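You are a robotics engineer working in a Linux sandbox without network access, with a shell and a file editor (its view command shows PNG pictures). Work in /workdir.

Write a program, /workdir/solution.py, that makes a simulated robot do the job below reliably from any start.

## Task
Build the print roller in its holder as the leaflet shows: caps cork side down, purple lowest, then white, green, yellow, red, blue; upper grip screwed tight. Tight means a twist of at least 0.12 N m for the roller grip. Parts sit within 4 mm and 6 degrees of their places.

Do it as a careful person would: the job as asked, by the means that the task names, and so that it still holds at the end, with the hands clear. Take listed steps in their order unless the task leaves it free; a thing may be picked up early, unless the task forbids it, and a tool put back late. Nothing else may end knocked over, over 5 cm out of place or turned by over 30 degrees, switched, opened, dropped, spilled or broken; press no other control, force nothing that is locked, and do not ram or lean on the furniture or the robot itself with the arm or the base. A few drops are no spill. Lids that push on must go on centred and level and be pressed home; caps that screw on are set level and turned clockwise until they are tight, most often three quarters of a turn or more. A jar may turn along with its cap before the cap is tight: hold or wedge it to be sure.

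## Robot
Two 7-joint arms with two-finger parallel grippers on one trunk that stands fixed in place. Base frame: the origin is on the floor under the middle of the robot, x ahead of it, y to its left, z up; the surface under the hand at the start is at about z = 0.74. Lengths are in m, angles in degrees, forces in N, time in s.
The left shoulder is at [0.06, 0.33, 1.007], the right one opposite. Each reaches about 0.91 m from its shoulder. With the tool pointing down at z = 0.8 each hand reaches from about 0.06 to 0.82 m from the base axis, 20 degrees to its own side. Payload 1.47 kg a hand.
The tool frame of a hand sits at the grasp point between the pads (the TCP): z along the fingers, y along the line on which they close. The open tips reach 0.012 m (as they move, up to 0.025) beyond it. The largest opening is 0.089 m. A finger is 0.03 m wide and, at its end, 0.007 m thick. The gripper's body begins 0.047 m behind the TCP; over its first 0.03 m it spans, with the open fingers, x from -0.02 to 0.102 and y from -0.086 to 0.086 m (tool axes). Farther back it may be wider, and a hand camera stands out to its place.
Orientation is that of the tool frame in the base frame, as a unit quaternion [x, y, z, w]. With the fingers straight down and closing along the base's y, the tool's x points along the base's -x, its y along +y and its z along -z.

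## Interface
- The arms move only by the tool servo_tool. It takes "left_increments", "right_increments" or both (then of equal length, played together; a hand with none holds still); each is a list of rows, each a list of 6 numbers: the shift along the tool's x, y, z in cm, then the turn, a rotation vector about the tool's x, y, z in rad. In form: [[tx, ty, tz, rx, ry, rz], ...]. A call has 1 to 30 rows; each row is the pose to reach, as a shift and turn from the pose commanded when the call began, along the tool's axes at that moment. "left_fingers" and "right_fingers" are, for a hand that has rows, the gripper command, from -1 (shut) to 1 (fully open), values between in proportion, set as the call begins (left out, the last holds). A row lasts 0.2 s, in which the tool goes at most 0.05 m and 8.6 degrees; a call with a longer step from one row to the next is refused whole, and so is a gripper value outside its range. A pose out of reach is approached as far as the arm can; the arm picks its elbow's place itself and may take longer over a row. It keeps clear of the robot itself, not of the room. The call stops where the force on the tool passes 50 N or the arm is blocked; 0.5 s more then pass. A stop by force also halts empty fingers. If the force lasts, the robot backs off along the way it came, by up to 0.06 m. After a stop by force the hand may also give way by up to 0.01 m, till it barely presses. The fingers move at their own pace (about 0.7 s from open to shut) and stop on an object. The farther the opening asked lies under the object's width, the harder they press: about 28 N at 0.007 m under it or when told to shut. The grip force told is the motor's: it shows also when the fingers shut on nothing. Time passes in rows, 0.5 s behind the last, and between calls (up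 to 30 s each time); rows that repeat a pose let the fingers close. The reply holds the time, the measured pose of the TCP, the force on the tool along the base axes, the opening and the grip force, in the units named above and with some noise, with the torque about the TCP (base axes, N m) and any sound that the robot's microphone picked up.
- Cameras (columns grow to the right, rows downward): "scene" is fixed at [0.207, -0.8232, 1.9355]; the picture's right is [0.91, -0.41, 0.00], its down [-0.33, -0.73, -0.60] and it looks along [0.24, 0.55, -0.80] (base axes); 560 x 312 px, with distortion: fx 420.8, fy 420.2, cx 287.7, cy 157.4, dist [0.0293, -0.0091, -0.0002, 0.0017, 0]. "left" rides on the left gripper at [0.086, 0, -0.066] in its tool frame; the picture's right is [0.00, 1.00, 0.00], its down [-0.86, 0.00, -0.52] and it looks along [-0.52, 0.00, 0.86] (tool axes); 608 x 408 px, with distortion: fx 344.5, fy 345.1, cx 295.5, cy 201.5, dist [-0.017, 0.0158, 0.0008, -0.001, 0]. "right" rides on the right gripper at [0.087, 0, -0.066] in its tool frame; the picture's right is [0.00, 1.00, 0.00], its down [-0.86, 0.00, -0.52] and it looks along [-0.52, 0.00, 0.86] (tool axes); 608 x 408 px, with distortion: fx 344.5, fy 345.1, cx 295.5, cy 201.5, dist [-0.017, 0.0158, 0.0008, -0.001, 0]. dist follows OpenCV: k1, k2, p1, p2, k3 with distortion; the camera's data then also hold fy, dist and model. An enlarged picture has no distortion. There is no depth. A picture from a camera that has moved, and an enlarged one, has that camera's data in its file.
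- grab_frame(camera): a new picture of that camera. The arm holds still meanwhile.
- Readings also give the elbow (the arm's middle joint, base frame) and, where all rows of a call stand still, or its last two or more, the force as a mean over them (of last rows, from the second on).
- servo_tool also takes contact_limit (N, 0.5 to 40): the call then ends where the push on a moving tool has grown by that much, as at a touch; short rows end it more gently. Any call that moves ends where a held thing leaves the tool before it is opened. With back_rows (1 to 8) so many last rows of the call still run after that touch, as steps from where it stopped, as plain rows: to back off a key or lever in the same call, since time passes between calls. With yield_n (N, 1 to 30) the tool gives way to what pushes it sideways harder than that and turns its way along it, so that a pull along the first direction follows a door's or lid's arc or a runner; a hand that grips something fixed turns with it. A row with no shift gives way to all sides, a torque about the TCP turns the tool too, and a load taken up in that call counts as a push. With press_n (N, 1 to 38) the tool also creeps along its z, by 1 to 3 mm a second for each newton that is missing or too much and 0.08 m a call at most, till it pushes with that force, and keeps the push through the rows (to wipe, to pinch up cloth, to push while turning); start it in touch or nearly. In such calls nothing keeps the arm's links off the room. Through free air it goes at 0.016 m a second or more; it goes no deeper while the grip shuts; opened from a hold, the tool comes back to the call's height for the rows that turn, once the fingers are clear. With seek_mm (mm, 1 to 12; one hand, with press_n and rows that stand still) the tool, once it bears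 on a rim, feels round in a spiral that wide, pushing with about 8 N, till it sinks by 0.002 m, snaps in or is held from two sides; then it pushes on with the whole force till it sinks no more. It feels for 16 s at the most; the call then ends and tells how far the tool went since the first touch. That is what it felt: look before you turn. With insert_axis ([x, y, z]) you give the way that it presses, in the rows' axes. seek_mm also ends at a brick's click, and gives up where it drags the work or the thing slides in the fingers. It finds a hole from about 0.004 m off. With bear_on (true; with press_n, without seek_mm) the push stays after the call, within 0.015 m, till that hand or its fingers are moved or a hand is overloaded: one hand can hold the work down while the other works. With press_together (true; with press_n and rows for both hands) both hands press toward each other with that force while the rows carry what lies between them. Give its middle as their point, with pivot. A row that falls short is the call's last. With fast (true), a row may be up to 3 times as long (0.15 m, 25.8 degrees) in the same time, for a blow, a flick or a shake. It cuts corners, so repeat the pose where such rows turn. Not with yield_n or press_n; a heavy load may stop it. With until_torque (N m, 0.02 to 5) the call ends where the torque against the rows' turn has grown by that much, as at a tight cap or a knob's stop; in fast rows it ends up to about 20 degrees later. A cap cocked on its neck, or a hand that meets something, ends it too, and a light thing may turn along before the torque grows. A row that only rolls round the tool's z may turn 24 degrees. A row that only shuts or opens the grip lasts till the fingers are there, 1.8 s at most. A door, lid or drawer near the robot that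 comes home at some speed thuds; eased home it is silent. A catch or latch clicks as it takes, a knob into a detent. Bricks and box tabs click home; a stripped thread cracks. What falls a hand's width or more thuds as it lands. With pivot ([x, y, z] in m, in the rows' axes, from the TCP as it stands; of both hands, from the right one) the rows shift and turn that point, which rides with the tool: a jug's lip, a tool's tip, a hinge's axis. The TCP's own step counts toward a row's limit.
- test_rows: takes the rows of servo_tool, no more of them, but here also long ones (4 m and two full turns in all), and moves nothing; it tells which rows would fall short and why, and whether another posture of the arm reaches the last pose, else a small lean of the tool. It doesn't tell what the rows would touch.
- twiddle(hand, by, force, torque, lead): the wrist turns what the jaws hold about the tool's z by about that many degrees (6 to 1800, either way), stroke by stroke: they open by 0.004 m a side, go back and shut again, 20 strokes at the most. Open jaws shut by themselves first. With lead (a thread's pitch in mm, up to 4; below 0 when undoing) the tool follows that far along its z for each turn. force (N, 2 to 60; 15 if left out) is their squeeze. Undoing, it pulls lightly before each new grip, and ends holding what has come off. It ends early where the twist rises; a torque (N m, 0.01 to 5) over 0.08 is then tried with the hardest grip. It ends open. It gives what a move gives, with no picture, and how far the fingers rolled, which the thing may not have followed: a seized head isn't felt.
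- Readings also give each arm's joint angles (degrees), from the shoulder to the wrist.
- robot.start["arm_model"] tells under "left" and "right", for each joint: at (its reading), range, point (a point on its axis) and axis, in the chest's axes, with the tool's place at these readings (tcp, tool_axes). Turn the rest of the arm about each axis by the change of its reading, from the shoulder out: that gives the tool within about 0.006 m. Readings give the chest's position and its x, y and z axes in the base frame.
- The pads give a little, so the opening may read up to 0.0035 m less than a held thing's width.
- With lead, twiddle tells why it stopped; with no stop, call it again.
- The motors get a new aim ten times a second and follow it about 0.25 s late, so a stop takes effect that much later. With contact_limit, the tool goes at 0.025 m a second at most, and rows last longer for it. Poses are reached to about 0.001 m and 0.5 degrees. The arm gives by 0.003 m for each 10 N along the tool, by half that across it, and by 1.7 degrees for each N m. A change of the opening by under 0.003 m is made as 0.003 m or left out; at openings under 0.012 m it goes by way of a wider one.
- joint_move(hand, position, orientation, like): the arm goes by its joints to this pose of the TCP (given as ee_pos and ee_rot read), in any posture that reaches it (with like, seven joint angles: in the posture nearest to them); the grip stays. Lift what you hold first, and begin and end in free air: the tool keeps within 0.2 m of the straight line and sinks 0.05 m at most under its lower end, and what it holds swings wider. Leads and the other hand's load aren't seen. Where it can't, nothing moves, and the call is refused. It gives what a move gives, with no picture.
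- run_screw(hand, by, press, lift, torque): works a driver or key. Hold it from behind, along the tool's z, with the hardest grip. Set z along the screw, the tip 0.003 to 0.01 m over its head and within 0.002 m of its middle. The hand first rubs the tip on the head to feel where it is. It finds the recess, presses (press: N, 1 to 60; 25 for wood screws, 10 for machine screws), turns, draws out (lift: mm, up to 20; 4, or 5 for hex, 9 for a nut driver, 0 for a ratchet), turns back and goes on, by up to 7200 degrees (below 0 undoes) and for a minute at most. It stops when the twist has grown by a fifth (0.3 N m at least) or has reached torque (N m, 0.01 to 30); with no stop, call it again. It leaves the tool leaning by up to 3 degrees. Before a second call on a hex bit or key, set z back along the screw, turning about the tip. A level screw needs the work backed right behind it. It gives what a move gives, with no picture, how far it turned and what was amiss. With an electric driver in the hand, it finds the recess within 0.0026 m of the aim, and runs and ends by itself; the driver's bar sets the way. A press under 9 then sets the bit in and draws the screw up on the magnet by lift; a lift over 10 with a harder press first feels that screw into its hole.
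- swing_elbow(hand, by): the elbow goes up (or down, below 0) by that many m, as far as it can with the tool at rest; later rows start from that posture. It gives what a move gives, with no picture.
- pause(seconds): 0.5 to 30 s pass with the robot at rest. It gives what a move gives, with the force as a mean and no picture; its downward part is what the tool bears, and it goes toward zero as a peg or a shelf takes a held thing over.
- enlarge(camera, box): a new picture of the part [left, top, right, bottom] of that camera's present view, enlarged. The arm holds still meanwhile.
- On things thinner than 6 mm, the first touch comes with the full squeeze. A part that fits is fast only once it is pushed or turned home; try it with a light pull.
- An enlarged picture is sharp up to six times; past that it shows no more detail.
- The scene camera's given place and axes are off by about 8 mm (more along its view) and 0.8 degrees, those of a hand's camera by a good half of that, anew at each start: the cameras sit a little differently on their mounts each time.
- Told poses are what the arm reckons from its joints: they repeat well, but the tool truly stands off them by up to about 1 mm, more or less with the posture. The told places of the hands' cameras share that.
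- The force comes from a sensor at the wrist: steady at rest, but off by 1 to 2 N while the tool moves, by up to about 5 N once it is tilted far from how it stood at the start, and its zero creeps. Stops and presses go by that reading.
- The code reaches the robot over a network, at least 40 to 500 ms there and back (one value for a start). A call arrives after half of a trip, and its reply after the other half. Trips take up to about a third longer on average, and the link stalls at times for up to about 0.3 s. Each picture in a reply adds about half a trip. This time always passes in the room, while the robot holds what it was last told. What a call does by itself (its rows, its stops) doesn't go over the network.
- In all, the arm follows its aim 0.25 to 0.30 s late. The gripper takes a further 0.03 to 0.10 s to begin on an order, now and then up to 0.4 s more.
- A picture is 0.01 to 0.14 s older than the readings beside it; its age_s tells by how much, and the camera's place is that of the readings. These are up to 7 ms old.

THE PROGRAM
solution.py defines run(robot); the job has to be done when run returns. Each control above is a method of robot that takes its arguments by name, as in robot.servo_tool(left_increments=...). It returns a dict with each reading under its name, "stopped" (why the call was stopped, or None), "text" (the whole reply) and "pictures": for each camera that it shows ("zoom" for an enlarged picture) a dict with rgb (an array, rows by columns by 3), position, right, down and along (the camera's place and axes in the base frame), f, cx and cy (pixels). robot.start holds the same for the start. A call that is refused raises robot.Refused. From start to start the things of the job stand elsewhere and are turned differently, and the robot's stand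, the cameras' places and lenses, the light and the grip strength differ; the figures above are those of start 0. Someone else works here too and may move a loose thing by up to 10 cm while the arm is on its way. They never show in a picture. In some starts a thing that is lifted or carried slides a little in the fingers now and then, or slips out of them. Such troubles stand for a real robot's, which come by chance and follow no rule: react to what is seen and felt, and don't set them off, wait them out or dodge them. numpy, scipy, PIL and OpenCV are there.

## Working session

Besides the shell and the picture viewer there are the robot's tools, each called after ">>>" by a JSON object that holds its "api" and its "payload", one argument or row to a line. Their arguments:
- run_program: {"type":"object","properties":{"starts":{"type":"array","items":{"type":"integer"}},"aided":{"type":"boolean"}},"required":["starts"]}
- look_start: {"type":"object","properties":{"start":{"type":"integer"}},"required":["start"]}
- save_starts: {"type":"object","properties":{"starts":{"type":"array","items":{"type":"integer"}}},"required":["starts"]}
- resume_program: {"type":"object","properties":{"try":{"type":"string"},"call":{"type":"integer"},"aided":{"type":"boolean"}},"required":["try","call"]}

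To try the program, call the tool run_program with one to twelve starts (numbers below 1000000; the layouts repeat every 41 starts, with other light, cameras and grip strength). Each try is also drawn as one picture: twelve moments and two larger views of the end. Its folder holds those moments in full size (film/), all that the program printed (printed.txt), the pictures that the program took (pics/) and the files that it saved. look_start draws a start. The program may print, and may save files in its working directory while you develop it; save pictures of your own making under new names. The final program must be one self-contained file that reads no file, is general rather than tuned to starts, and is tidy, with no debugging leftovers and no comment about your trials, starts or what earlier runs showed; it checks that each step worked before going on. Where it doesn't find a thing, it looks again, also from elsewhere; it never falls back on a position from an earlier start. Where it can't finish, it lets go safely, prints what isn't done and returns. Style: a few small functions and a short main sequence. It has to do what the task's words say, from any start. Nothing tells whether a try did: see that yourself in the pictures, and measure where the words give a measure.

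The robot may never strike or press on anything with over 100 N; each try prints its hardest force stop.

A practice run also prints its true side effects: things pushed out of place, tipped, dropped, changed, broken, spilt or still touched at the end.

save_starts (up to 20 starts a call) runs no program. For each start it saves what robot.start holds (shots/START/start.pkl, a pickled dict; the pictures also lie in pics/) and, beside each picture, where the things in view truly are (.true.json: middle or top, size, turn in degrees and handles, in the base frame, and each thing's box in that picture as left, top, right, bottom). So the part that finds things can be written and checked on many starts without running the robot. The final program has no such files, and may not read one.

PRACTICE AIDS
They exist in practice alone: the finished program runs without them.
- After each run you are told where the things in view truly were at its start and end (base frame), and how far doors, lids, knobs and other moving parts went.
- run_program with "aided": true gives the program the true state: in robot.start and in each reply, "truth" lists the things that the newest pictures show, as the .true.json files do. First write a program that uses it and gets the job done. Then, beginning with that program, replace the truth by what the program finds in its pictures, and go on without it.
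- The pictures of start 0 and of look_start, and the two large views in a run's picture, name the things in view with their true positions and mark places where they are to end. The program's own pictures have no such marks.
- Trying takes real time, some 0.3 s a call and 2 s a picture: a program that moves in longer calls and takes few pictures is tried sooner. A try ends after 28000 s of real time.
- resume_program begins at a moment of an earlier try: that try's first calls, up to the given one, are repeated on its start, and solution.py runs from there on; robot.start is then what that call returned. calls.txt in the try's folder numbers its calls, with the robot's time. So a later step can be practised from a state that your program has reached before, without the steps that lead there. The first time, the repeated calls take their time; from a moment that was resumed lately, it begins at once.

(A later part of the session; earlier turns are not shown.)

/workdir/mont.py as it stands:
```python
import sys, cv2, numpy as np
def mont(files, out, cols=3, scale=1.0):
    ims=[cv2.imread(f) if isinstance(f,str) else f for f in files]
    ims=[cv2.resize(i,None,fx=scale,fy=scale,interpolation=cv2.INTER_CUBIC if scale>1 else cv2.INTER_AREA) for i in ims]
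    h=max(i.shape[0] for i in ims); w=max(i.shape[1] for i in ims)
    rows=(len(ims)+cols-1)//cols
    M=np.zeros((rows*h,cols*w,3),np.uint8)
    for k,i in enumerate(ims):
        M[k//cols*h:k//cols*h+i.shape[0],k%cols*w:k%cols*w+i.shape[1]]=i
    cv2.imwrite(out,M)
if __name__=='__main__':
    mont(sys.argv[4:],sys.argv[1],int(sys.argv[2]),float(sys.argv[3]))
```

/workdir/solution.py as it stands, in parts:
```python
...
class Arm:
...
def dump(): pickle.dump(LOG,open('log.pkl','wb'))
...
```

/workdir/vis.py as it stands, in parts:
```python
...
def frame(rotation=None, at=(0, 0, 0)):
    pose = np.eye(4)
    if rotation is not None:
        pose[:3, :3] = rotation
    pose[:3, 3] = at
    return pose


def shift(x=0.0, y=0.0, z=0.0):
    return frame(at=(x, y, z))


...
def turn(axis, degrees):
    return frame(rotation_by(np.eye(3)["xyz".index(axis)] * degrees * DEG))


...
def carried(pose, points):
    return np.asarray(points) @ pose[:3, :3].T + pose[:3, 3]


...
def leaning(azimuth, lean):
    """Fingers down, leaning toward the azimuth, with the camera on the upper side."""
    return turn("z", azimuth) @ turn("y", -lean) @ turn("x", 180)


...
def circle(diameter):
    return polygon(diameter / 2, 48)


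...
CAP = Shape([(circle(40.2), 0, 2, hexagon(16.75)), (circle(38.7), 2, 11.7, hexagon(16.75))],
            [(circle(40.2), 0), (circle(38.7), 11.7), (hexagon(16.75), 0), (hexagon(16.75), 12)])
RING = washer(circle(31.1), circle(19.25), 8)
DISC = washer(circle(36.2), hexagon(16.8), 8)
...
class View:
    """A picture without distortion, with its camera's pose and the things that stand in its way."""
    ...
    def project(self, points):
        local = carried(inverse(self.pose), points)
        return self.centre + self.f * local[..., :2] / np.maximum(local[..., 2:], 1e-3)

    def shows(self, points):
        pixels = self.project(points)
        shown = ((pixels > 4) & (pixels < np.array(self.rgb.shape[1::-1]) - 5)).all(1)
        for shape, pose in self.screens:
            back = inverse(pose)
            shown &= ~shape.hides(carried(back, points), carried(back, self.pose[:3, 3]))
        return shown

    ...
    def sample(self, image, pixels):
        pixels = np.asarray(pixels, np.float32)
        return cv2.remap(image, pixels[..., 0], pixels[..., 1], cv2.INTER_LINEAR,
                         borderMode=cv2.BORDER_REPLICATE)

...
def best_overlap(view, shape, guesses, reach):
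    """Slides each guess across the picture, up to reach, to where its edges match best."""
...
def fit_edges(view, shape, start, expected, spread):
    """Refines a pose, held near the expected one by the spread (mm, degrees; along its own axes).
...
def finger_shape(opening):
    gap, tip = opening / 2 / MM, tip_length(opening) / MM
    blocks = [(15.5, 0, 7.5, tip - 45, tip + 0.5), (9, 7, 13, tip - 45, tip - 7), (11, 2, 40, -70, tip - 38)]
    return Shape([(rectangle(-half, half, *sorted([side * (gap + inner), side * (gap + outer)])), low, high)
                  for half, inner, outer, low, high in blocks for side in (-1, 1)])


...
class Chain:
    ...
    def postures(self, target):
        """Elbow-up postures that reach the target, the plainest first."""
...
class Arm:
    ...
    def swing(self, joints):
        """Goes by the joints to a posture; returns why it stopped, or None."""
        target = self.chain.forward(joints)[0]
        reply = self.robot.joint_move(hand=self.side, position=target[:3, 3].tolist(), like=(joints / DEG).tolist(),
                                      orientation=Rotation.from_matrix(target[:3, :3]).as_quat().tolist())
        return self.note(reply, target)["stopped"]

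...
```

```bash
cd /workdir; python3 - <<'E'
import pickle,cv2
from mont import mont
L=pickle.load(open('runs/006_start0/log.pkl','rb'))
for i,l in enumerate(L): print(i,l['tag'],l['side'][0],end='; ')
idx=[0,1,3,5,16,17,20,21,26,27,36,37]
mont([L[i]['pic']['rgb'][:,:,::-1].copy() for i in range(0,68,4)][:16],'v/a.png',4,0.6)
E
cat runs/007_start0/solution.py | tail -40; cat runs/007_start0/calls.txt | head -30
```

```text
0 holder l; 1 holderz l; 2 holder l; 3 holderz l; 4 holder l; 5 holderz l; 6 holder l; 7 holderz l; 8 holder l; 9 holderz l; 10 holder l; 11 holderz l; 12 holder l; 13 holderz l; 14 axle l; 15 handle l; 16 axle l; 17 handle l; 18 axle l; 19 handle l; 20 axle l; 21 handle l; 22 axle l; 23 handle l; 24 tip l; 25 yellow l; 26 yellow l; 27 ring l; 28 ring l; 29 white l; 30 white l; 31 red l; 32 red l; 33 holder r; 34 holderz r; 35 holder r; 36 holderz r; 37 holder r; 38 holderz r; 39 holder r; 40 holderz r; 41 holder r; 42 holderz r; 43 holder r; 44 holderz r; 45 holder r; 46 holderz r; 47 disc r; 48 disc r; 49 violet r; 50 violet r; 51 green r; 52 green r; 53 blue r; 54 blue r; 55 grip r; 56 grip r; 57 grip r; 58 grip r; 59 grip r; 60 core r; 61 coretop r; 62 core r; 63 coretop r; 64 core r; 65 coretop r; 66 core r; 67 coretop r;         A.go([A.p[0],A.p[1],max(A.p[2],safe)]); A.go([p[0],p[1],max(p[2],safe)],R)
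    A.go(p,R); A.go(p,R)
    e=np.linalg.norm(A.p-p)
    if e>0.003: print('short',P,az,lean,round(e,3))
def run(robot):
    np.set_printoptions(suppress=True,linewidth=200)
    L = Arm(robot, 'left'); A = Arm(robot, 'right')
    jm(L, [0.35,0.3,1.05], pose(0,20), [10,0,0,110,0,70,10])
    jm(A, [0.63,0.0,0.97], pose(30,30), [30,20,0,100,0,30,0])
    R0=pose(30,30); p0=np.array([0.63,0,0.97]); Z=Rz(30)
    cmd=np.zeros(3)
    def show(t):
        print(t, np.round(Z.T@(A.p-p0)*1000-cmd,1), np.round(np.degrees(Rot.from_matrix(Z.T@A.R@R0.T@Z).as_rotvec()),1), end=' | ')
    def mv(*pts):
        nonlocal cmd
        rows=[list(R0.T@Z@(np.array(p)-cmd)/10)+[0,0,0] for p in pts]
        A.upd(robot.servo_tool(right_increments=rows)); cmd=np.array(pts[-1],float)
    def wait(s): A.upd(robot.pause(seconds=s))
    show('jm'); wait(2); show('w'); wait(5); show('w'); print()
    for rep in range(2):
      for d in ([20,0,0],[-20,0,0],[0,20,0],[0,-20,0],[0,0,20],[0,0,-20]):
        mv(d); mv([0,0,0]); show(d); wait(1); show('w'); wait(3); show('w'); print()
    print('slow')
    for d in ([20,0,0],[-20,0,0],[0,20,0],[0,-20,0],[0,0,20],[0,0,-20]):
        d=np.array(d); mv(d); mv(*[d*f for f in (0.5,0.3,0.2,0.1,0.05,0)]); show(d); wait(2); show('w'); print()
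    print('offset then vertical')
    for o in (0,0.3,0.6,0.9,1.2,0.9,0.6,0.3,0):
        mv([o,o,15]); mv([o,o,5],[o,o,0]); show(o); mv([o,o,-2],[o,o,-4]); show(o);  mv([o,o,-6],[o,o,-8]); show(o); print()
    print('offset then diagonal')
    for o in (0,0.3,0.6,0.9,1.2,0.9,0.6,0.3,0):
        mv([o-6,o-6,12]); mv([o-2,o-2,4],[o,o,0]); show(o); mv([o,o,-2],[o,o,-4]); show(o); print()
    print('dither')
    for o in (0,0.3,0.6,0.9,1.2,0.9,0.6,0.3,0):
        mv(*[[o+a*np.cos(k*1.6),o+a*np.sin(k*1.6),a*np.sin(k*2.3)] for k,a in enumerate(np.linspace(4,0,14))]); show(o); 
    print('\nramp y')
    for o in np.r_[np.arange(0,3,0.3),np.arange(3,-0.1,-0.3)]:
        mv([0,o,0]); print(np.round(Z.T@(A.p-p0)*1000,1),end='')
    print('\nramp x')
    for o in np.r_[np.arange(0,3,0.3),np.arange(3,-0.1,-0.3)]:
        mv([o,0,0]); print(np.round(Z.T@(A.p-p0)*1000,1),end='')
1 4.0 s joint_move
2 7.5 s joint_move
3 10.2 s pause
4 15.8 s pause
5 16.7 s servo_tool
6 17.6 s servo_tool
7 19.3 s pause
8 23.0 s pause
9 23.9 s servo_tool
10 24.8 s servo_tool
11 26.4 s pause
12 30.1 s pause
13 31.2 s servo_tool
14 32.2 s servo_tool
15 33.9 s pause
16 37.6 s pause
17 38.6 s servo_tool
18 40.3 s servo_tool
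19 42.0 s pause
20 45.6 s pause
21 46.5 s servo_tool
22 48.2 s servo_tool
23 49.9 s pause
24 53.5 s pause
25 54.5 s servo_tool
26 55.4 s servo_tool
27 57.0 s pause
28 60.7 s pause
29 61.6 s servo_tool
30 62.5 s servo_tool
```

View /workdir/v/a.png

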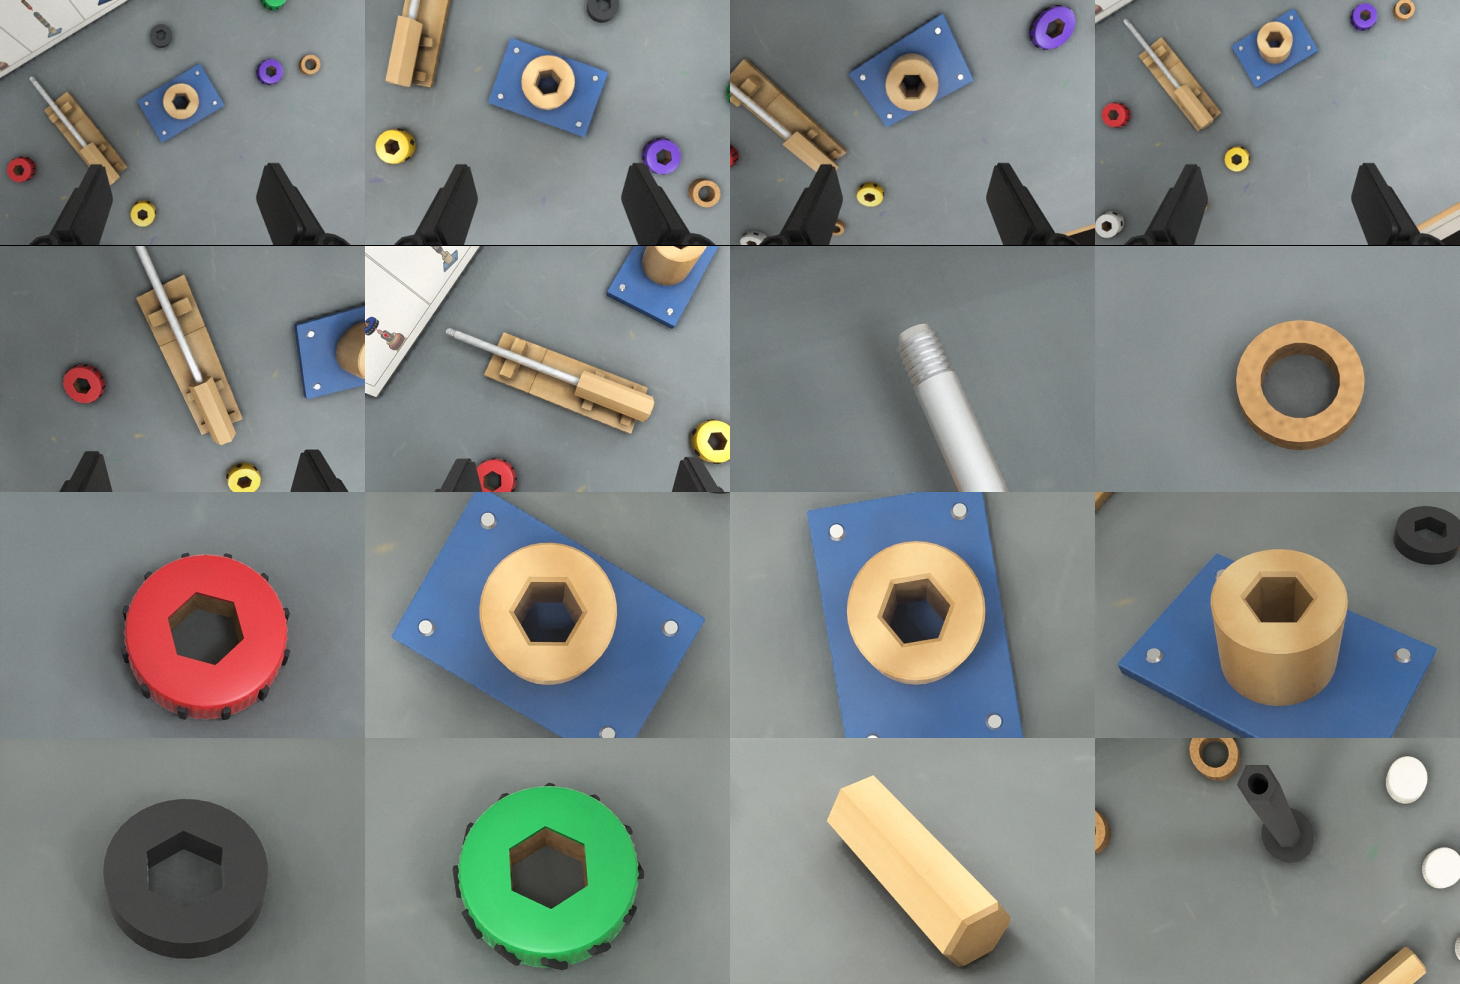

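```bash
cd /workdir; python3 - <<'E'
import pickle,numpy as np
np.set_printoptions(precision=3,suppress=True,linewidth=160)
st=pickle.load(open('shots/0/start.pkl','rb'))
print(st['arm_model']['left']['range'],st['arm_model']['right']['range'])
print(np.array(st['arm_model']['left']['axis']))
print(np.array(st['arm_model']['left']['point']))
for s in range(30):
    st=pickle.load(open(f'shots/{s}/start.pkl','rb'))
    print(s,np.round(st['left_ee_pos'],2),np.round(st['right_ee_pos'],2),np.round(st['left_elbow'],2),end=' | ' if s%2==0 else '\n')
E
cat > x_survey.py <<'E'

import pickle
def run(robot):
    arms=[Arm(robot,s) for s in ('left','right')]
    log=[]
    for a in arms: print(a.swing(HOME))
    for a,sign in zip(arms,(1,-1)):
        for x,y in ((0.42,0.28),(0.68,0.28),(0.56,0.03)):
            target=shift(x,y*sign,1.09)@leaning(0,31)
            q=next(a.chain.postures(target))
            print(a.swing(q),np.round(q/DEG),np.round(a.joints/DEG))
            pic=robot.grab_frame(camera=a.side)['pictures'][a.side]
            log.append(dict(side=a.side,pic=pic,pose=a.pose,w=a.opening))
        a.swing(HOME)
    pickle.dump(log,open('log.pkl','wb'))
E
cat src/*.py x_survey.py > solution.py
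```

```text
[[-175.0, 175.0], [-116.0, 118.0], [-175.0, 175.0], [-3.0, 181.0], [-175.0, 175.0], [-95.0, 178.0], [-175.0, 175.0]] [[-175.0, 175.0], [-116.0, 118.0], [-175.0, 175.0], [-3.0, 181.0], [-175.0, 175.0], [-95.0, 178.0], [-175.0, 175.0]]
[[ 0.     0.    -1.   ]
 [ 0.331  0.944  0.   ]
 [-0.007  0.003 -1.   ]
 [ 0.452  0.892 -0.001]
 [-0.826  0.419  0.378]
 [ 0.452  0.892 -0.   ]
 [-0.001  0.001  1.   ]]
[[0.06  0.33  0.   ]
 [0.06  0.33  0.   ]
 [0.062 0.329 0.293]
 [0.109 0.305 0.293]
 [0.418 0.149 0.235]
 [0.418 0.149 0.235]
 [0.486 0.114 0.138]]
0 [0.49 0.11 1.  ] [ 0.44 -0.22  1.05] [0.11 0.31 1.3 ] | 1 [0.35 0.17 1.1 ] [ 0.44 -0.15  1.05] [0.03 0.44 1.28]
2 [0.4  0.29 1.04] [ 0.39 -0.56  1.07] [0.01 0.47 1.27] | 3 [0.4  0.23 1.04] [ 0.43 -0.17  1.05] [0.01 0.39 1.29]
4 [0.47 0.22 1.03] [ 0.45 -0.12  1.02] [0.08 0.4  1.29] | 5 [0.41 0.21 1.06] [ 0.37 -0.12  1.09] [0.05 0.44 1.29]
6 [0.43 0.17 1.04] [ 0.44 -0.15  1.05] [0.04 0.36 1.3 ] | 7 [0.44 0.13 1.  ] [ 0.36 -0.14  1.1 ] [0.07 0.33 1.3 ]
8 [0.38 0.26 1.06] [ 0.37 -0.12  1.07] [0.03 0.49 1.26] | 9 [0.36 0.14 1.09] [ 0.45 -0.67  1.04] [0.04 0.41 1.29]
10 [0.48 0.24 1.01] [ 0.43 -0.18  1.03] [0.1  0.46 1.27] | 11 [0.37 0.14 1.09] [ 0.6  -0.28  0.99] [0.04 0.41 1.29]
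12 [0.4  0.24 1.1 ] [ 0.45 -0.09  1.01] [0.04 0.46 1.27] | 13 [0.45 0.11 1.02] [ 0.48 -0.21  1.  ] [0.08 0.32 1.3 ]
14 [0.45 0.1  0.99] [ 0.4  -0.24  1.07] [0.09 0.31 1.3 ] | 15 [0.42 0.2  1.05] [ 0.42 -0.19  1.06] [0.03 0.37 1.3 ]
16 [0.41 0.21 1.06] [ 0.43 -0.16  1.01] [0.02 0.38 1.3 ] | 17 [0.4  0.24 1.1 ] [ 0.45 -0.1   1.04] [0.03 0.44 1.28]
18 [0.44 0.25 1.01] [ 0.43 -0.17  1.01] [0.07 0.46 1.27] | 19 [0.37 0.12 1.1 ] [ 0.43 -0.18  1.02] [0.05 0.39 1.3 ]
20 [0.37 0.12 1.09] [ 0.43 -0.18  1.07] [0.05 0.4  1.3 ] | 21 [0.41 0.21 1.04] [ 0.44 -0.15  1.04] [0.02 0.38 1.3 ]
22 [0.44 0.16 1.07] [ 0.44 -0.15  1.03] [0.05 0.35 1.3 ] | 23 [0.4  0.23 1.08] [ 0.42 -0.19  1.04] [0.01 0.39 1.29]
24 [0.43 0.16 1.02] [ 0.37 -0.14  1.1 ] [0.05 0.35 1.3 ] | 25 [0.36 0.15 1.09] [ 0.4  -0.23  1.06] [0.03 0.42 1.29]
26 [0.45 0.12 1.05] [ 0.35 -0.17  1.1 ] [0.07 0.32 1.3 ] | 27 [0.44 0.24 1.05] [ 0.38 -0.11  1.09] [0.06 0.43 1.29]
28 [0.45 0.21 1.01] [ 0.45 -0.67  1.04] [0.08 0.42 1.29] | 29 [0.42 0.2  1.08] [ 0.43 -0.16  1.04] [0.03 0.37 1.3 ]
```

>>> {"api": "run_program", "payload": {
  "starts": [1,2,3,4,5,6],
  "aided": true
}}

```text
start 1: the program ran to its end; ended at 26 s after 16 calls; force stops 0; side effects: none; picture: runs/008_start1/film.png
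truly, at the start (base frame, m): roller axle middle [0.621, 0.208, 0.763], turned -176.0 degrees; roller core middle [0.508, -0.223, 0.804], turned 17.0 degrees; violet print cap middle [0.489, -0.372, 0.746], turned 13.0 degrees; cork ring middle [0.708, 0.017, 0.744], turned 104.0 degrees; white print cap middle [0.565, 0.29, 0.746], turned -165.0 degrees; cork ring middle [0.754, 0.389, 0.744], turned 171.0 degrees; green print cap middle [0.734, -0.197, 0.746], turned -101.0 degrees; cork ring middle [0.743, -0.114, 0.744], turned 143.0 degrees; yellow print cap middle [0.498, 0.127, 0.746], turned 134.0 degrees; cork ring middle [0.737, 0.283, 0.744], turned 42.0 degrees; red print cap middle [0.691, 0.099, 0.746], turned -165.0 degrees; cork ring middle [0.61, -0.092, 0.744], turned 49.0 degrees; blue print cap middle [0.523, -0.043, 0.746], turned -113.0 degrees; end disc middle [0.646, 0.393, 0.744], turned 13.0 degrees; roller grip middle [0.647, -0.169, 0.751], turned -27.0 degrees; axle rest middle [0.601, 0.207, 0.749], turned -86.0 degrees
truly, at the end (base frame, m): roller axle middle [0.621, 0.208, 0.763], turned -176.0 degrees; roller core middle [0.508, -0.223, 0.804], turned 17.0 degrees; violet print cap middle [0.489, -0.372, 0.746], turned 13.0 degrees; cork ring middle [0.708, 0.017, 0.744], turned 104.0 degrees; white print cap middle [0.565, 0.29, 0.746], turned -165.0 degrees; cork ring middle [0.754, 0.389, 0.744], turned 171.0 degrees; green print cap middle [0.734, -0.197, 0.746], turned -101.0 degrees; cork ring middle [0.743, -0.114, 0.744], turned 143.0 degrees; yellow print cap middle [0.498, 0.127, 0.746], turned 134.0 degrees; cork ring middle [0.737, 0.283, 0.744], turned 42.0 degrees; red print cap middle [0.691, 0.099, 0.746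], turned -165.0 degrees; cork ring middle [0.61, -0.092, 0.744], turned 49.0 degrees; blue print cap middle [0.523, -0.043, 0.746], turned -113.0 degrees; end disc middle [0.646, 0.393, 0.744], turned 13.0 degrees; roller grip middle [0.647, -0.169, 0.751], turned -27.0 degrees; axle rest middle [0.601, 0.207, 0.749], turned -86.0 degrees
None
None
None [  6. -47.   4. 147.  -3.  50.  10.] [  6. -47.   3. 147.  -3.  50.  10.]
None [  4.   6.   1. 102.  -4.  41.   8.] [  3.   6.   2. 102.  -4.  42.   8.]
None [ 29.   1.   8. 105. -24.  50.  48.] [ 21.   1.  15. 105. -24.  50.  48.]
None [  6. -47.   4. 147.  -3.  50.  10.] [  6. -47.   4. 147.  -2.  50.  10.]
None [  4.   5.   1. 102.  -4.  41.   8.] [  3.   6.   2. 102.  -4.  41.   8.]
None [ 29.   1.   8. 105. -24.  50.  48.] [ 22.   2.  15. 105. -24.  51.  48.]

start 2: the program ran to its end; ended at 23 s after 16 calls; force stops 0; side effects: none; picture: runs/008_start2/film.png
truly, at the start (base frame, m): roller axle middle [0.695, 0.264, 0.763], turned -161.0 degrees; roller core middle [0.642, -0.072, 0.804], turned -36.0 degrees; violet print cap middle [0.788, -0.152, 0.746], turned -120.0 degrees; cork ring middle [0.685, 0.013, 0.744], turned 27.0 degrees; white print cap middle [0.897, 0.491, 0.746], turned 9.0 degrees; cork ring middle [0.438, 0.184, 0.744], turned -40.0 degrees; green print cap middle [0.661, -0.211, 0.746], turned -150.0 degrees; cork ring middle [0.555, -0.008, 0.744], turned -143.0 degrees; yellow print cap middle [0.77, 0.37, 0.746], turned 118.0 degrees; cork ring middle [0.443, 0.305, 0.744], turned 131.0 degrees; red print cap middle [0.487, 0.065, 0.746], turned -138.0 degrees; cork ring middle [0.739, -0.232, 0.744], turned 59.0 degrees; blue print cap middle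 [0.765, 0.051, 0.746], turned 28.0 degrees; end disc middle [0.625, 0.4, 0.744], turned -115.0 degrees; roller grip middle [0.762, 0.154, 0.751], turned -70.0 degrees; violet bottle cap middle [0.581, -0.484, 0.746], turned -21.0 degrees
truly, at the end (base frame, m): roller axle middle [0.695, 0.264, 0.763], turned -161.0 degrees; roller core middle [0.642, -0.072, 0.804], turned -36.0 degrees; violet print cap middle [0.788, -0.152, 0.746], turned -120.0 degrees; cork ring middle [0.685, 0.013, 0.744], turned 27.0 degrees; white print cap middle [0.897, 0.491, 0.746], turned 9.0 degrees; cork ring middle [0.438, 0.184, 0.744], turned -40.0 degrees; green print cap middle [0.661, -0.211, 0.746], turned -150.0 degrees; cork ring middle [0.555, -0.008, 0.744], turned -143.0 degrees; yellow print cap middle [0.77, 0.37, 0.746], turned 118.0 degrees; cork ring middle [0.443, 0.305, 0.744], turned 131.0 degrees; red print cap middle [0.487, 0.065, 0.746], turned -138.0 degrees; cork ring middle [0.739, -0.232, 0.744], turned 59.0 degrees; blue print cap middle [0.765, 0.051, 0.746], turned 28.0 degrees; end disc middle [0.625, 0.4, 0.744], turned -115.0 degrees; roller grip middle [0.762, 0.154, 0.751], turned -70.0 degrees; white bottle cap middle [0.609, -0.419, 0.746], turned 77.0 degrees
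None
None
None [  6. -47.   4. 147.  -3.  50.  10.] [  6. -47.   4. 147.  -3.  50.  10.]
None [  4.   6.   1. 102.  -4.  41.   8.] [  3.   6.   2. 102.  -4.  42.   7.]
None [ 29.   1.   8. 105. -24.  50.  48.] [ 22.   1.  15. 105. -24.  50.  49.]
None [  6. -47.   4. 147.  -3.  50.  10.] [  4. -47.   5. 147.  -2.  50.  10.]
None [  4.   5.   1. 102.  -4.  41.   8.] [  4.   6.   2. 102.  -5.  41.   8.]
None [ 29.   1.   8. 105. -24.  50.  48.] [ 22.   1.  15. 106. -24.  50.  48.]

start 3: the program ran to its end; ended at 29 s after 16 calls; force stops 0; side effects: none; picture: runs/008_start3/film.png
truly, at the start (base frame, m): roller axle middle [0.565, 0.143, 0.763], turned -169.0 degrees; roller core middle [0.635, -0.456, 0.804], turned -96.0 degrees; violet print cap middle [0.582, -0.191, 0.746], turned -120.0 degrees; cork ring middle [0.751, 0.011, 0.744], turned 23.0 degrees; white print cap middle [0.773, 0.289, 0.746], turned 31.0 degrees; cork ring middle [0.624, 0.289, 0.744], turned -159.0 degrees; green print cap middle [0.499, -0.169, 0.746], turned 95.0 degrees; cork ring middle [0.638, -0.39, 0.744], turned 99.0 degrees; yellow print cap middle [0.493, 0.01, 0.746], turned -131.0 degrees; cork ring middle [0.462, 0.279, 0.744], turned -24.0 degrees; red print cap middle [0.698, 0.241, 0.746], turned -130.0 degrees; cork ring middle [0.71, -0.119, 0.744], turned 29.0 degrees; blue print cap middle [0.66, 0.046, 0.746], turned 15.0 degrees; end disc middle [0.87, 0.284, 0.744], turned 143.0 degrees; roller grip middle [0.518, -0.288, 0.751], turned -122.0 degrees; axle rest middle [0.545, 0.139, 0.749], turned -79.0 degrees
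truly, at the end (base frame, m): roller axle middle [0.565, 0.143, 0.763], turned -169.0 degrees; roller core middle [0.635, -0.456, 0.804], turned -96.0 degrees; violet print cap middle [0.582, -0.191, 0.746], turned -120.0 degrees; cork ring middle [0.751, 0.011, 0.744], turned 23.0 degrees; white print cap middle [0.773, 0.289, 0.746], turned 31.0 degrees; cork ring middle [0.624, 0.289, 0.744], turned -159.0 degrees; green print cap middle [0.499, -0.169, 0.746], turned 95.0 degrees; cork ring middle [0.638, -0.39, 0.744], turned 99.0 degrees; yellow print cap middle [0.493, 0.01, 0.746], turned -131.0 degrees; cork ring middle [0.462, 0.279, 0.744], turned -24.0 degrees; red print cap middle [0.698, 0.241, 0.746], turned -130.0 degrees; cork ring middle [0.71, -0.119, 0.744], turned 29.0 degrees; blue print cap middle [0.66, 0.046, 0.746], turned 15.0 degrees; end disc middle [0.87, 0.284, 0.744], turned 143.0 degrees; roller grip middle [0.518, -0.288, 0.751], turned -122.0 degrees; axle rest middle [0.545, 0.139, 0.749], turned -79.0 degrees
None
None
None [  6. -47.   4. 147.  -3.  50.  10.] [  5. -47.   4. 147.  -2.  50.   9.]
None [  4.   6.   1. 102.  -4.  41.   8.] [  2.   6.   4. 102.  -4.  42.   8.]
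None [ 29.   1.   8. 105. -24.  50.  48.] [ 20.   1.  16. 105. -24.  50.  48.]
None [  6. -47.   4. 147.  -3.  50.  10.] [  6. -47.   4. 147.  -2.  50.  10.]
None [  4.   5.   1. 102.  -4.  41.   8.] [  3.   5.   2. 102.  -4.  42.   8.]
None [ 29.   1.   8. 105. -24.  50.  48.] [ 21.   1.  16. 106. -24.  50.  48.]

start 4: the program ran to its end; ended at 29 s after 16 calls; force stops 0; side effects: none; picture: runs/008_start4/film.png
truly, at the start (base frame, m): roller axle middle [0.687, 0.164, 0.763], turned -179.0 degrees; roller core middle [0.594, -0.357, 0.804], turned 35.0 degrees; violet print cap middle [0.758, -0.325, 0.746], turned 13.0 degrees; cork ring middle [0.652, -0.207, 0.744], turned 145.0 degrees; white print cap middle [0.743, 0.002, 0.746], turned 78.0 degrees; cork ring middle [0.808, 0.355, 0.744], turned 112.0 degrees; green print cap middle [0.458, 0.013, 0.746], turned -167.0 degrees; cork ring middle [0.685, -0.094, 0.744], turned -161.0 degrees; yellow print cap middle [0.712, 0.235, 0.746], turned 13.0 degrees; cork ring middle [0.506, 0.237, 0.744], turned -26.0 degrees; red print cap middle [0.737, 0.092, 0.746], turned 136.0 degrees; cork ring middle [0.568, 0.1, 0.744], turned -62.0 degrees; blue print cap middle [0.543, -0.02, 0.746], turned 15.0 degrees; end disc middle [0.708, 0.32, 0.744], turned 140.0 degrees; roller grip middle [0.592, -0.273, 0.751], turned -85.0 degrees; axle rest middle [0.667, 0.164, 0.749], turned -89.0 degrees
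truly, at the end (base frame, m): roller axle middle [0.687, 0.164, 0.763], turned -179.0 degrees; roller core middle [0.594, -0.357, 0.804], turned 35.0 degrees; violet print cap middle [0.758, -0.325, 0.746], turned 13.0 degrees; cork ring middle [0.652, -0.207, 0.744], turned 145.0 degrees; white print cap middle [0.743, 0.002, 0.746], turned 78.0 degrees; cork ring middle [0.808, 0.355, 0.744], turned 112.0 degrees; green print cap middle [0.458, 0.013, 0.746], turned -167.0 degrees; cork ring middle [0.685, -0.094, 0.744], turned -161.0 degrees; yellow print cap middle [0.712, 0.235, 0.746], turned 13.0 degrees; cork ring middle [0.506, 0.237, 0.744], turned -26.0 degrees; red print cap middle [0.737, 0.092, 0.746], turned 136.0 degrees; cork ring middle [0.568, 0.1, 0.744], turned -62.0 degrees; blue print cap middle [0.543, -0.02, 0.746], turned 15.0 degrees; end disc middle [0.708, 0.32, 0.744], turned 140.0 degrees; roller grip middle [0.592, -0.273, 0.751], turned -85.0 degrees
None
None
None [  6. -47.   4. 147.  -3.  50.  10.] [  6. -47.   4. 147.  -2.  50.  10.]
None [  4.   6.   1. 102.  -4.  41.   8.] [  3.   6.   2. 102.  -4.  42.   8.]
None [ 29.   1.   8. 105. -24.  50.  48.] [ 21.   1.  16. 105. -24.  50.  48.]
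None [  6. -47.   4. 147.  -3.  50.  10.] [  5. -47.   5. 147.  -2.  50.   9.]
None [  4.   6.   1. 102.  -4.  41.   8.] [  2.   5.   4. 102.  -5.  41.   8.]
None [ 29.   1.   8. 105. -24.  50.  48.] [ 20.   2.  17. 105. -24.  50.  48.]

start 5: the program ran to its end; ended at 23 s after 16 calls; force stops 0; side effects: none; picture: runs/008_start5/film.png
truly, at the start (base frame, m): roller axle middle [0.61, 0.193, 0.763], turned 175.0 degrees; roller core middle [0.75, 0.054, 0.804], turned 167.0 degrees; violet print cap middle [0.657, -0.274, 0.746], turned -55.0 degrees; cork ring middle [0.747, -0.334, 0.744], turned 52.0 degrees; white print cap middle [0.717, 0.127, 0.746], turned -87.0 degrees; cork ring middle [0.857, 0.31, 0.744], turned 73.0 degrees; green print cap middle [0.497, -0.066, 0.746], turned -74.0 degrees; cork ring middle [0.639, -0.363, 0.744], turned 105.0 degrees; yellow print cap middle [0.459, 0.102, 0.746], turned 104.0 degrees; cork ring middle [0.46, 0.199, 0.744], turned 33.0 degrees; red print cap middle [0.466, 0.317, 0.746], turned -94.0 degrees; cork ring middle [0.571, -0.079, 0.744], turned -21.0 degrees; blue print cap middle [0.739, -0.021, 0.746], turned -49.0 degrees; end disc middle [0.684, 0.459, 0.744], turned -92.0 degrees; roller grip middle [0.536, -0.17, 0.751], turned 174.0 degrees; axle rest middle [0.591, 0.195, 0.749], turned -95.0 degrees
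truly, at the end (base frame, m): roller axle middle [0.61, 0.193, 0.763], turned 175.0 degrees; roller core middle [0.75, 0.054, 0.804], turned 167.0 degrees; violet print cap middle [0.657, -0.274, 0.746], turned -55.0 degrees; cork ring middle [0.747, -0.334, 0.744], turned 52.0 degrees; white print cap middle [0.717, 0.127, 0.746], turned -87.0 degrees; cork ring middle [0.857, 0.31, 0.744], turned 73.0 degrees; green print cap middle [0.497, -0.066, 0.746], turned -74.0 degrees; cork ring middle [0.639, -0.363, 0.744], turned 105.0 degrees; yellow print cap middle [0.459, 0.102, 0.746], turned 104.0 degrees; cork ring middle [0.46, 0.199, 0.744], turned 33.0 degrees; red print cap middle [0.466, 0.317, 0.746], turned -94.0 degrees; cork ring middle [0.571, -0.079, 0.744], turned -21.0 degrees; blue print cap middle [0.739, -0.021, 0.746], turned -49.0 degrees; end disc middle [0.684, 0.459, 0.744], turned -92.0 degrees; roller grip middle [0.536, -0.17, 0.751], turned 174.0 degrees; axle rest middle [0.591, 0.195, 0.749], turned -95.0 degrees
None
None
None [  6. -47.   4. 147.  -3.  50.  10.] [  6. -47.   3. 147.  -3.  50.  11.]
None [  4.   6.   1. 102.  -4.  41.   8.] [  4.   6.   1. 102.  -4.  41.   8.]
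None [ 29.   1.   8. 105. -24.  50.  48.] [ 22.   1.  14. 105. -24.  50.  49.]
None [  6. -47.   4. 147.  -3.  50.  10.] [  6. -47.   4. 147.  -3.  50.  10.]
None [  4.   5.   1. 102.  -4.  41.   8.] [  3.   6.   2. 102.  -4.  42.   8.]
None [ 29.   1.   8. 105. -24.  50.  48.] [ 22.   1.  15. 105. -24.  50.  48.]

start 6: the program ran to its end; ended at 28 s after 16 calls; force stops 0; side effects: none; picture: runs/008_start6/film.png
truly, at the start (base frame, m): roller axle middle [0.618, 0.215, 0.763], turned -174.0 degrees; roller core middle [0.461, 0.13, 0.804], turned -89.0 degrees; violet print cap middle [0.697, -0.054, 0.746], turned 21.0 degrees; cork ring middle [0.468, 0.2, 0.744], turned -171.0 degrees; white print cap middle [0.42, 0.303, 0.746], turned 60.0 degrees; cork ring middle [0.725, 0.13, 0.744], turned -86.0 degrees; green print cap middle [0.684, -0.188, 0.746], turned -106.0 degrees; cork ring middle [0.63, -0.302, 0.744], turned 114.0 degrees; yellow print cap middle [0.462, 0.011, 0.746], turned -144.0 degrees; cork ring middle [0.703, 0.038, 0.744], turned 1.0 degrees; red print cap middle [0.737, 0.327, 0.746], turned -44.0 degrees; cork ring middle [0.724, -0.126, 0.744], turned -157.0 degrees; blue print cap middle [0.725, -0.298, 0.746], turned -123.0 degrees; end disc middle [0.658, 0.118, 0.744], turned -105.0 degrees; roller grip middle [0.513, -0.071, 0.751], turned -90.0 degrees; axle rest middle [0.599, 0.213, 0.749], turned -84.0 degrees
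truly, at the end (base frame, m): roller axle middle [0.618, 0.215, 0.763], turned -174.0 degrees; roller core middle [0.461, 0.13, 0.804], turned -89.0 degrees; violet print cap middle [0.697, -0.054, 0.746], turned 21.0 degrees; cork ring middle [0.468, 0.2, 0.744], turned -171.0 degrees; white print cap middle [0.42, 0.303, 0.746], turned 60.0 degrees; cork ring middle [0.725, 0.13, 0.744], turned -86.0 degrees; green print cap middle [0.684, -0.188, 0.746], turned -106.0 degrees; cork ring middle [0.63, -0.302, 0.744], turned 114.0 degrees; yellow print cap middle [0.462, 0.011, 0.746], turned -144.0 degrees; cork ring middle [0.703, 0.038, 0.744], turned 1.0 degrees; red print cap middle [0.737, 0.327, 0.746], turned -44.0 degrees; cork ring middle [0.724, -0.126, 0.744], turned -157.0 degrees; blue print cap middle [0.725, -0.298, 0.746], turned -123.0 degrees; end disc middle [0.658, 0.118, 0.744], turned -105.0 degrees; roller grip middle [0.513, -0.071, 0.751], turned -90.0 degrees; axle rest middle [0.599, 0.213, 0.749], turned -84.0 degrees
None
None
None [  6. -47.   4. 147.  -3.  50.  10.] [  5. -47.   4. 147.  -2.  49.  10.]
None [  4.   6.   1. 102.  -4.  41.   8.] [  2.   6.   3. 102.  -5.  42.   8.]
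None [ 29.   1.   8. 105. -24.  50.  48.] [ 21.   2.  16. 105. -24.  51.  48.]
None [  6. -47.   4. 147.  -3.  50.  10.] [  6. -47.   4. 147.  -2.  50.  10.]
None [  4.   5.   1. 102.  -4.  41.   8.] [  3.   5.   3. 103.  -5.  41.   8.]
None [ 29.   1.   8. 105. -24.  50.  48.] [ 21.   1.  16. 105. -24.  50.  48.]
```

```bash
cd /workdir; cat > top.py <<'E'
from vis import *
import pickle,json,sys
from mont import mont
def topview(view,z=0.748,res=0.00125,x=(0.25,1.05),y=(-0.72,0.72)):
    X,Y=np.meshgrid(np.arange(x[1],x[0],-res),np.arange(y[1],y[0],-res),indexing='ij')
    P=np.stack([X,Y,0*X+z],-1)
    px=view.project(P).astype(np.float32)
    return cv2.remap(view.rgb,px[...,0],px[...,1],cv2.INTER_LINEAR)
if __name__=='__main__':
    ims=[]
    for d in sys.argv[1:]:
        L=pickle.load(open(d+'/log.pkl','rb'))
        ims+=[l['pic']['rgb'][:,:,::-1].copy() for l in L]
    mont(ims,'v/a.png',3,0.85)
E
python3 top.py runs/008_start2 runs/008_start3
```

```text
(no output)
```

View /workdir/v/a.png

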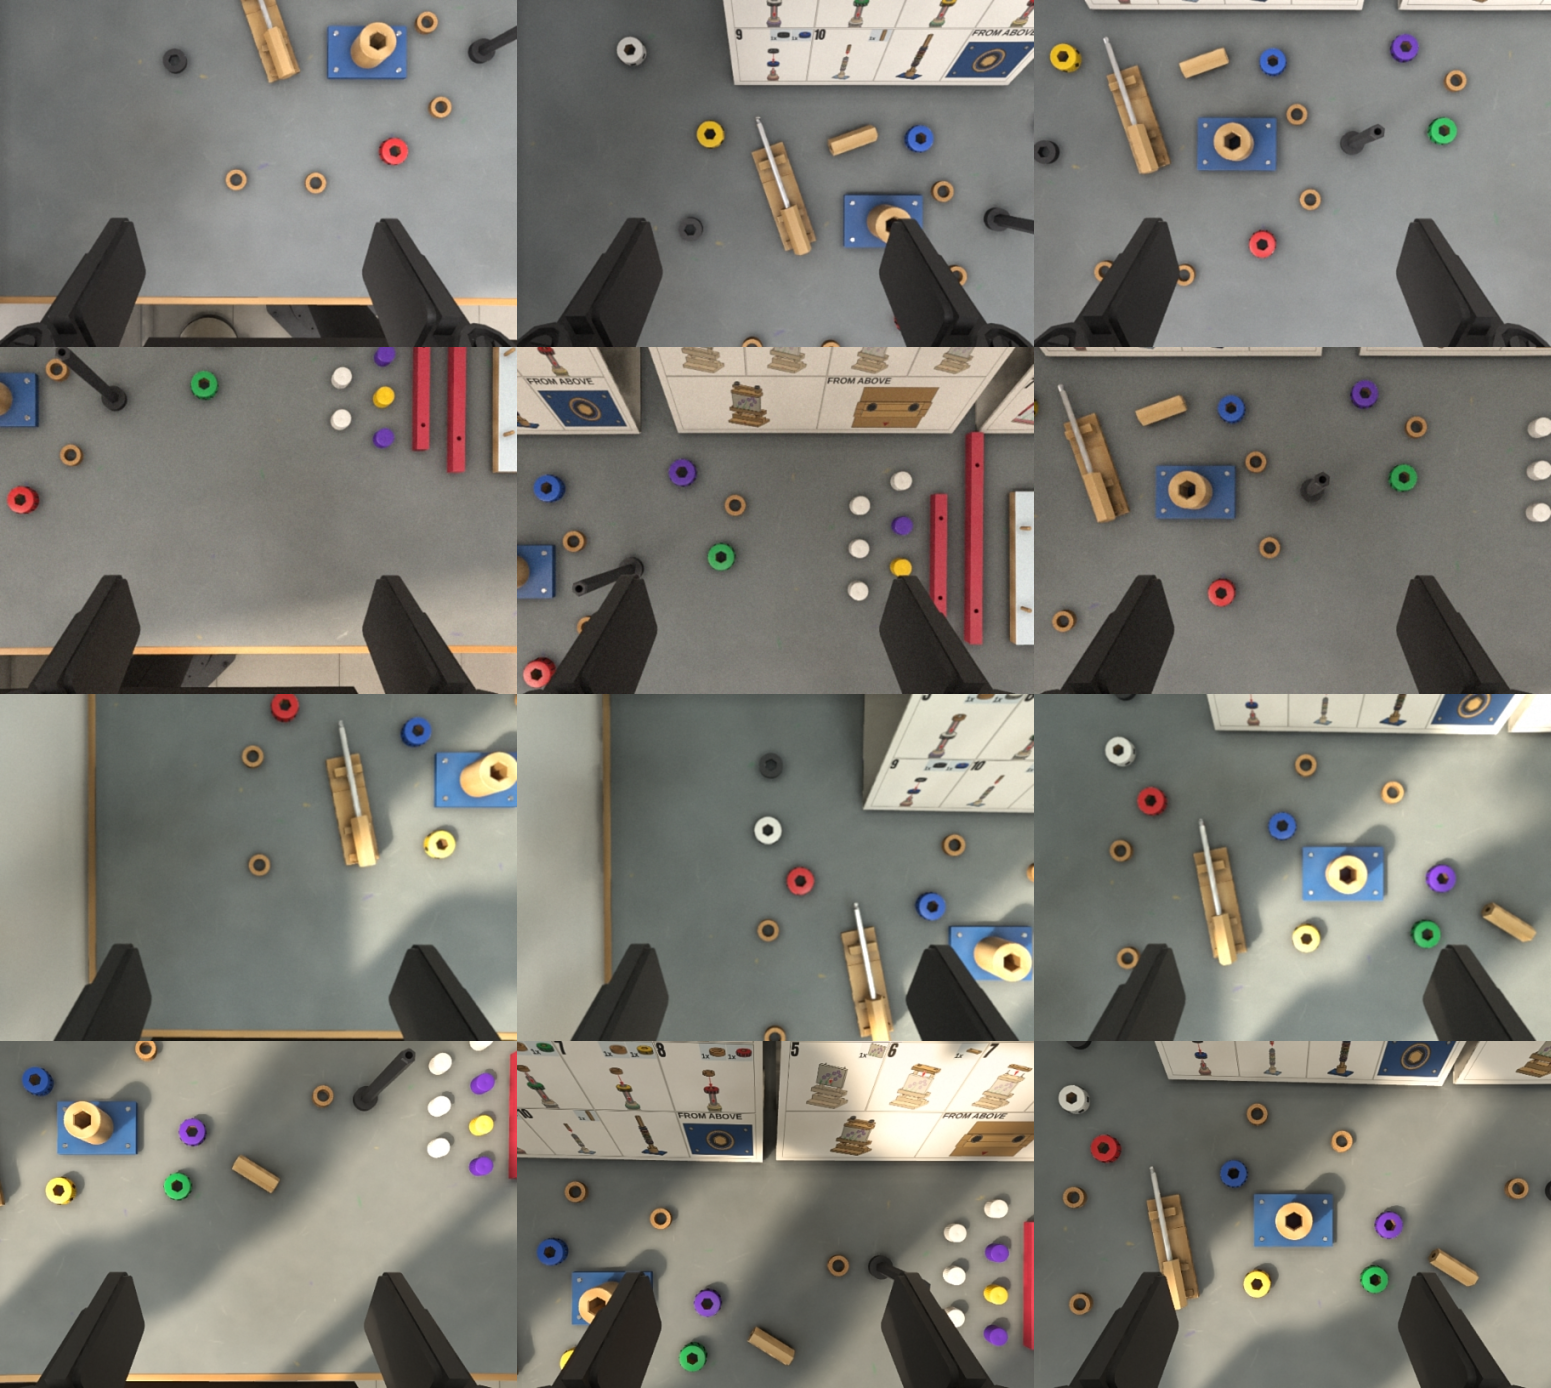

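```bash
cd /workdir; cat src/*.py > vis.py; cat > data.py <<'E'
from vis import *
import pickle,json,glob,re
def truth(s):
    out={}
    for f in glob.glob(f'shots/{s}/pics/000_*.true.json'):
        for t in json.load(open(f))['things']:
            out[(t['name'],tuple(t['centre']))]=t
    return list(out.values())
def views():
    for d in sorted(glob.glob('runs/008_start*')):
        s=int(d.split('start')[1])
        for k,l in enumerate(pickle.load(open(d+'/log.pkl','rb'))):
            v=View(l['pic'],np.eye(4),[(finger_shape(l['w']),l['pose'])]); yield s,f'sv{k}',v
    for s in range(30):
        st=pickle.load(open(f'shots/{s}/start.pkl','rb'))
        for side in('left','right'):
            P=frame(Rotation.from_quat(st[side+'_ee_rot']).as_matrix(),st[side+'_ee_pos'])
            yield s,side,View(st['pictures'][side],np.eye(4),[(finger_shape(0.089),P)])
E
cat > col.py <<'E'
from data import *
import collections
D=collections.defaultdict(list)
for s,tag,v in views():
    med=np.median(v.rgb[:280].reshape(-1,3),0)
    for t in truth(s):
        n=t['name']
        sh=CAP if 'print cap' in n else RING if 'ring' in n else DISC if 'disc' in n else None
        if sh is None: continue
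        G=shift(*t['centre'][:2],0.74)@turn('z',t['yaw']+30)
        if not v.shows(carried(G,np.c_[circle(70),np.zeros(48)])).all(): continue
        P=best_overlap(v,sh,[G],0.012)
        P,share=fit_edges(v,sh,P,P,[5,5,.1,.1,.1,5])
        h=sh.prisms[-1].high; r=25.5 if sh is RING else 29
        c=np.median(v.sample(v.rgb,v.project(carried(P,np.c_[circle(r),np.full(48,h)]))[None])[0],0)
        o=np.median(v.sample(v.rgb,v.project(carried(P,np.c_[circle(70),np.zeros(48)]))[None])[0],0)
        D[n].append(np.r_[s,share,c,o,med])
pickle.dump(dict(D),open('col.pkl','wb'))
np.set_printoptions(precision=2,suppress=True,linewidth=160)
for n,a in D.items():
    a=np.array(a); c,o,m=a[:,2:5],a[:,5:8],a[:,8:11]
    wb=c/m*m.mean(1,keepdims=True)
    hsv=cv2.cvtColor(wb[None].astype(np.float32),cv2.COLOR_RGB2HSV)[0]
    hsv[:,0]=np.where(hsv[:,0]>320,hsv[:,0]-360,hsv[:,0])
    q=lambda x:np.percentile(x,[0,3,50,97,100])
    print(n,len(a),'share',q(a[:,1]),'\n  hue',q(hsv[:,0]),'sat',q(hsv[:,1]),'lum',q(c.mean(1)/o.mean(1)))
E
python3 col.py
```

```text
white print cap 47 share [0.56 0.61 0.77 0.88 0.98] 
  hue [-21.83  -5.73  18.63  36.47 312.16] sat [0.01 0.02 0.05 0.1  0.13] lum [1.73 1.91 2.09 2.19 2.19]
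yellow print cap 55 share [0.57 0.61 0.79 0.93 0.93] 
  hue [43.93 44.14 46.15 60.28 64.56] sat [0.25 0.36 0.8  0.86 0.87] lum [1.19 1.22 1.43 1.54 1.68]
blue print cap 59 share [0.68 0.71 0.92 0.97 1.  ] 
  hue [217.05 219.08 222.36 223.98 225.24] sat [0.58 0.61 0.68 0.75 0.77] lum [0.83 0.87 1.   1.09 1.1 ]
end disc 36 share [0.66 0.72 0.89 0.95 0.97] 
  hue [-27.86 -26.37 234.74 316.5  319.38] sat [0.01 0.01 0.03 0.05 0.06] lum [0.51 0.51 0.55 0.67 0.69]
cork ring 264 share [0.4  0.77 0.89 1.   1.  ] 
  hue [26.8  27.46 29.28 31.18 33.82] sat [0.31 0.43 0.48 0.52 0.54] lum [0.57 1.09 1.17 1.28 1.38]
red print cap 52 share [0.72 0.75 0.91 1.   1.  ] 
  hue [-2.05 -1.95 -1.07 -0.27  0.24] sat [0.64 0.65 0.73 0.76 0.78] lum [0.86 0.88 0.98 1.07 1.32]
green print cap 61 share [0.66 0.76 0.92 0.99 1.  ] 
  hue [131.8  134.98 139.53 142.46 143.48] sat [0.55 0.58 0.7  0.8  0.83] lum [0.65 0.77 0.88 0.99 1.  ]
violet print cap 53 share [0.62 0.74 0.9  0.98 1.  ] 
  hue [257.16 259.88 262.64 267.48 268.97] sat [0.57 0.59 0.64 0.68 0.69] lum [0.87 0.88 0.98 1.18 1.2 ]
```

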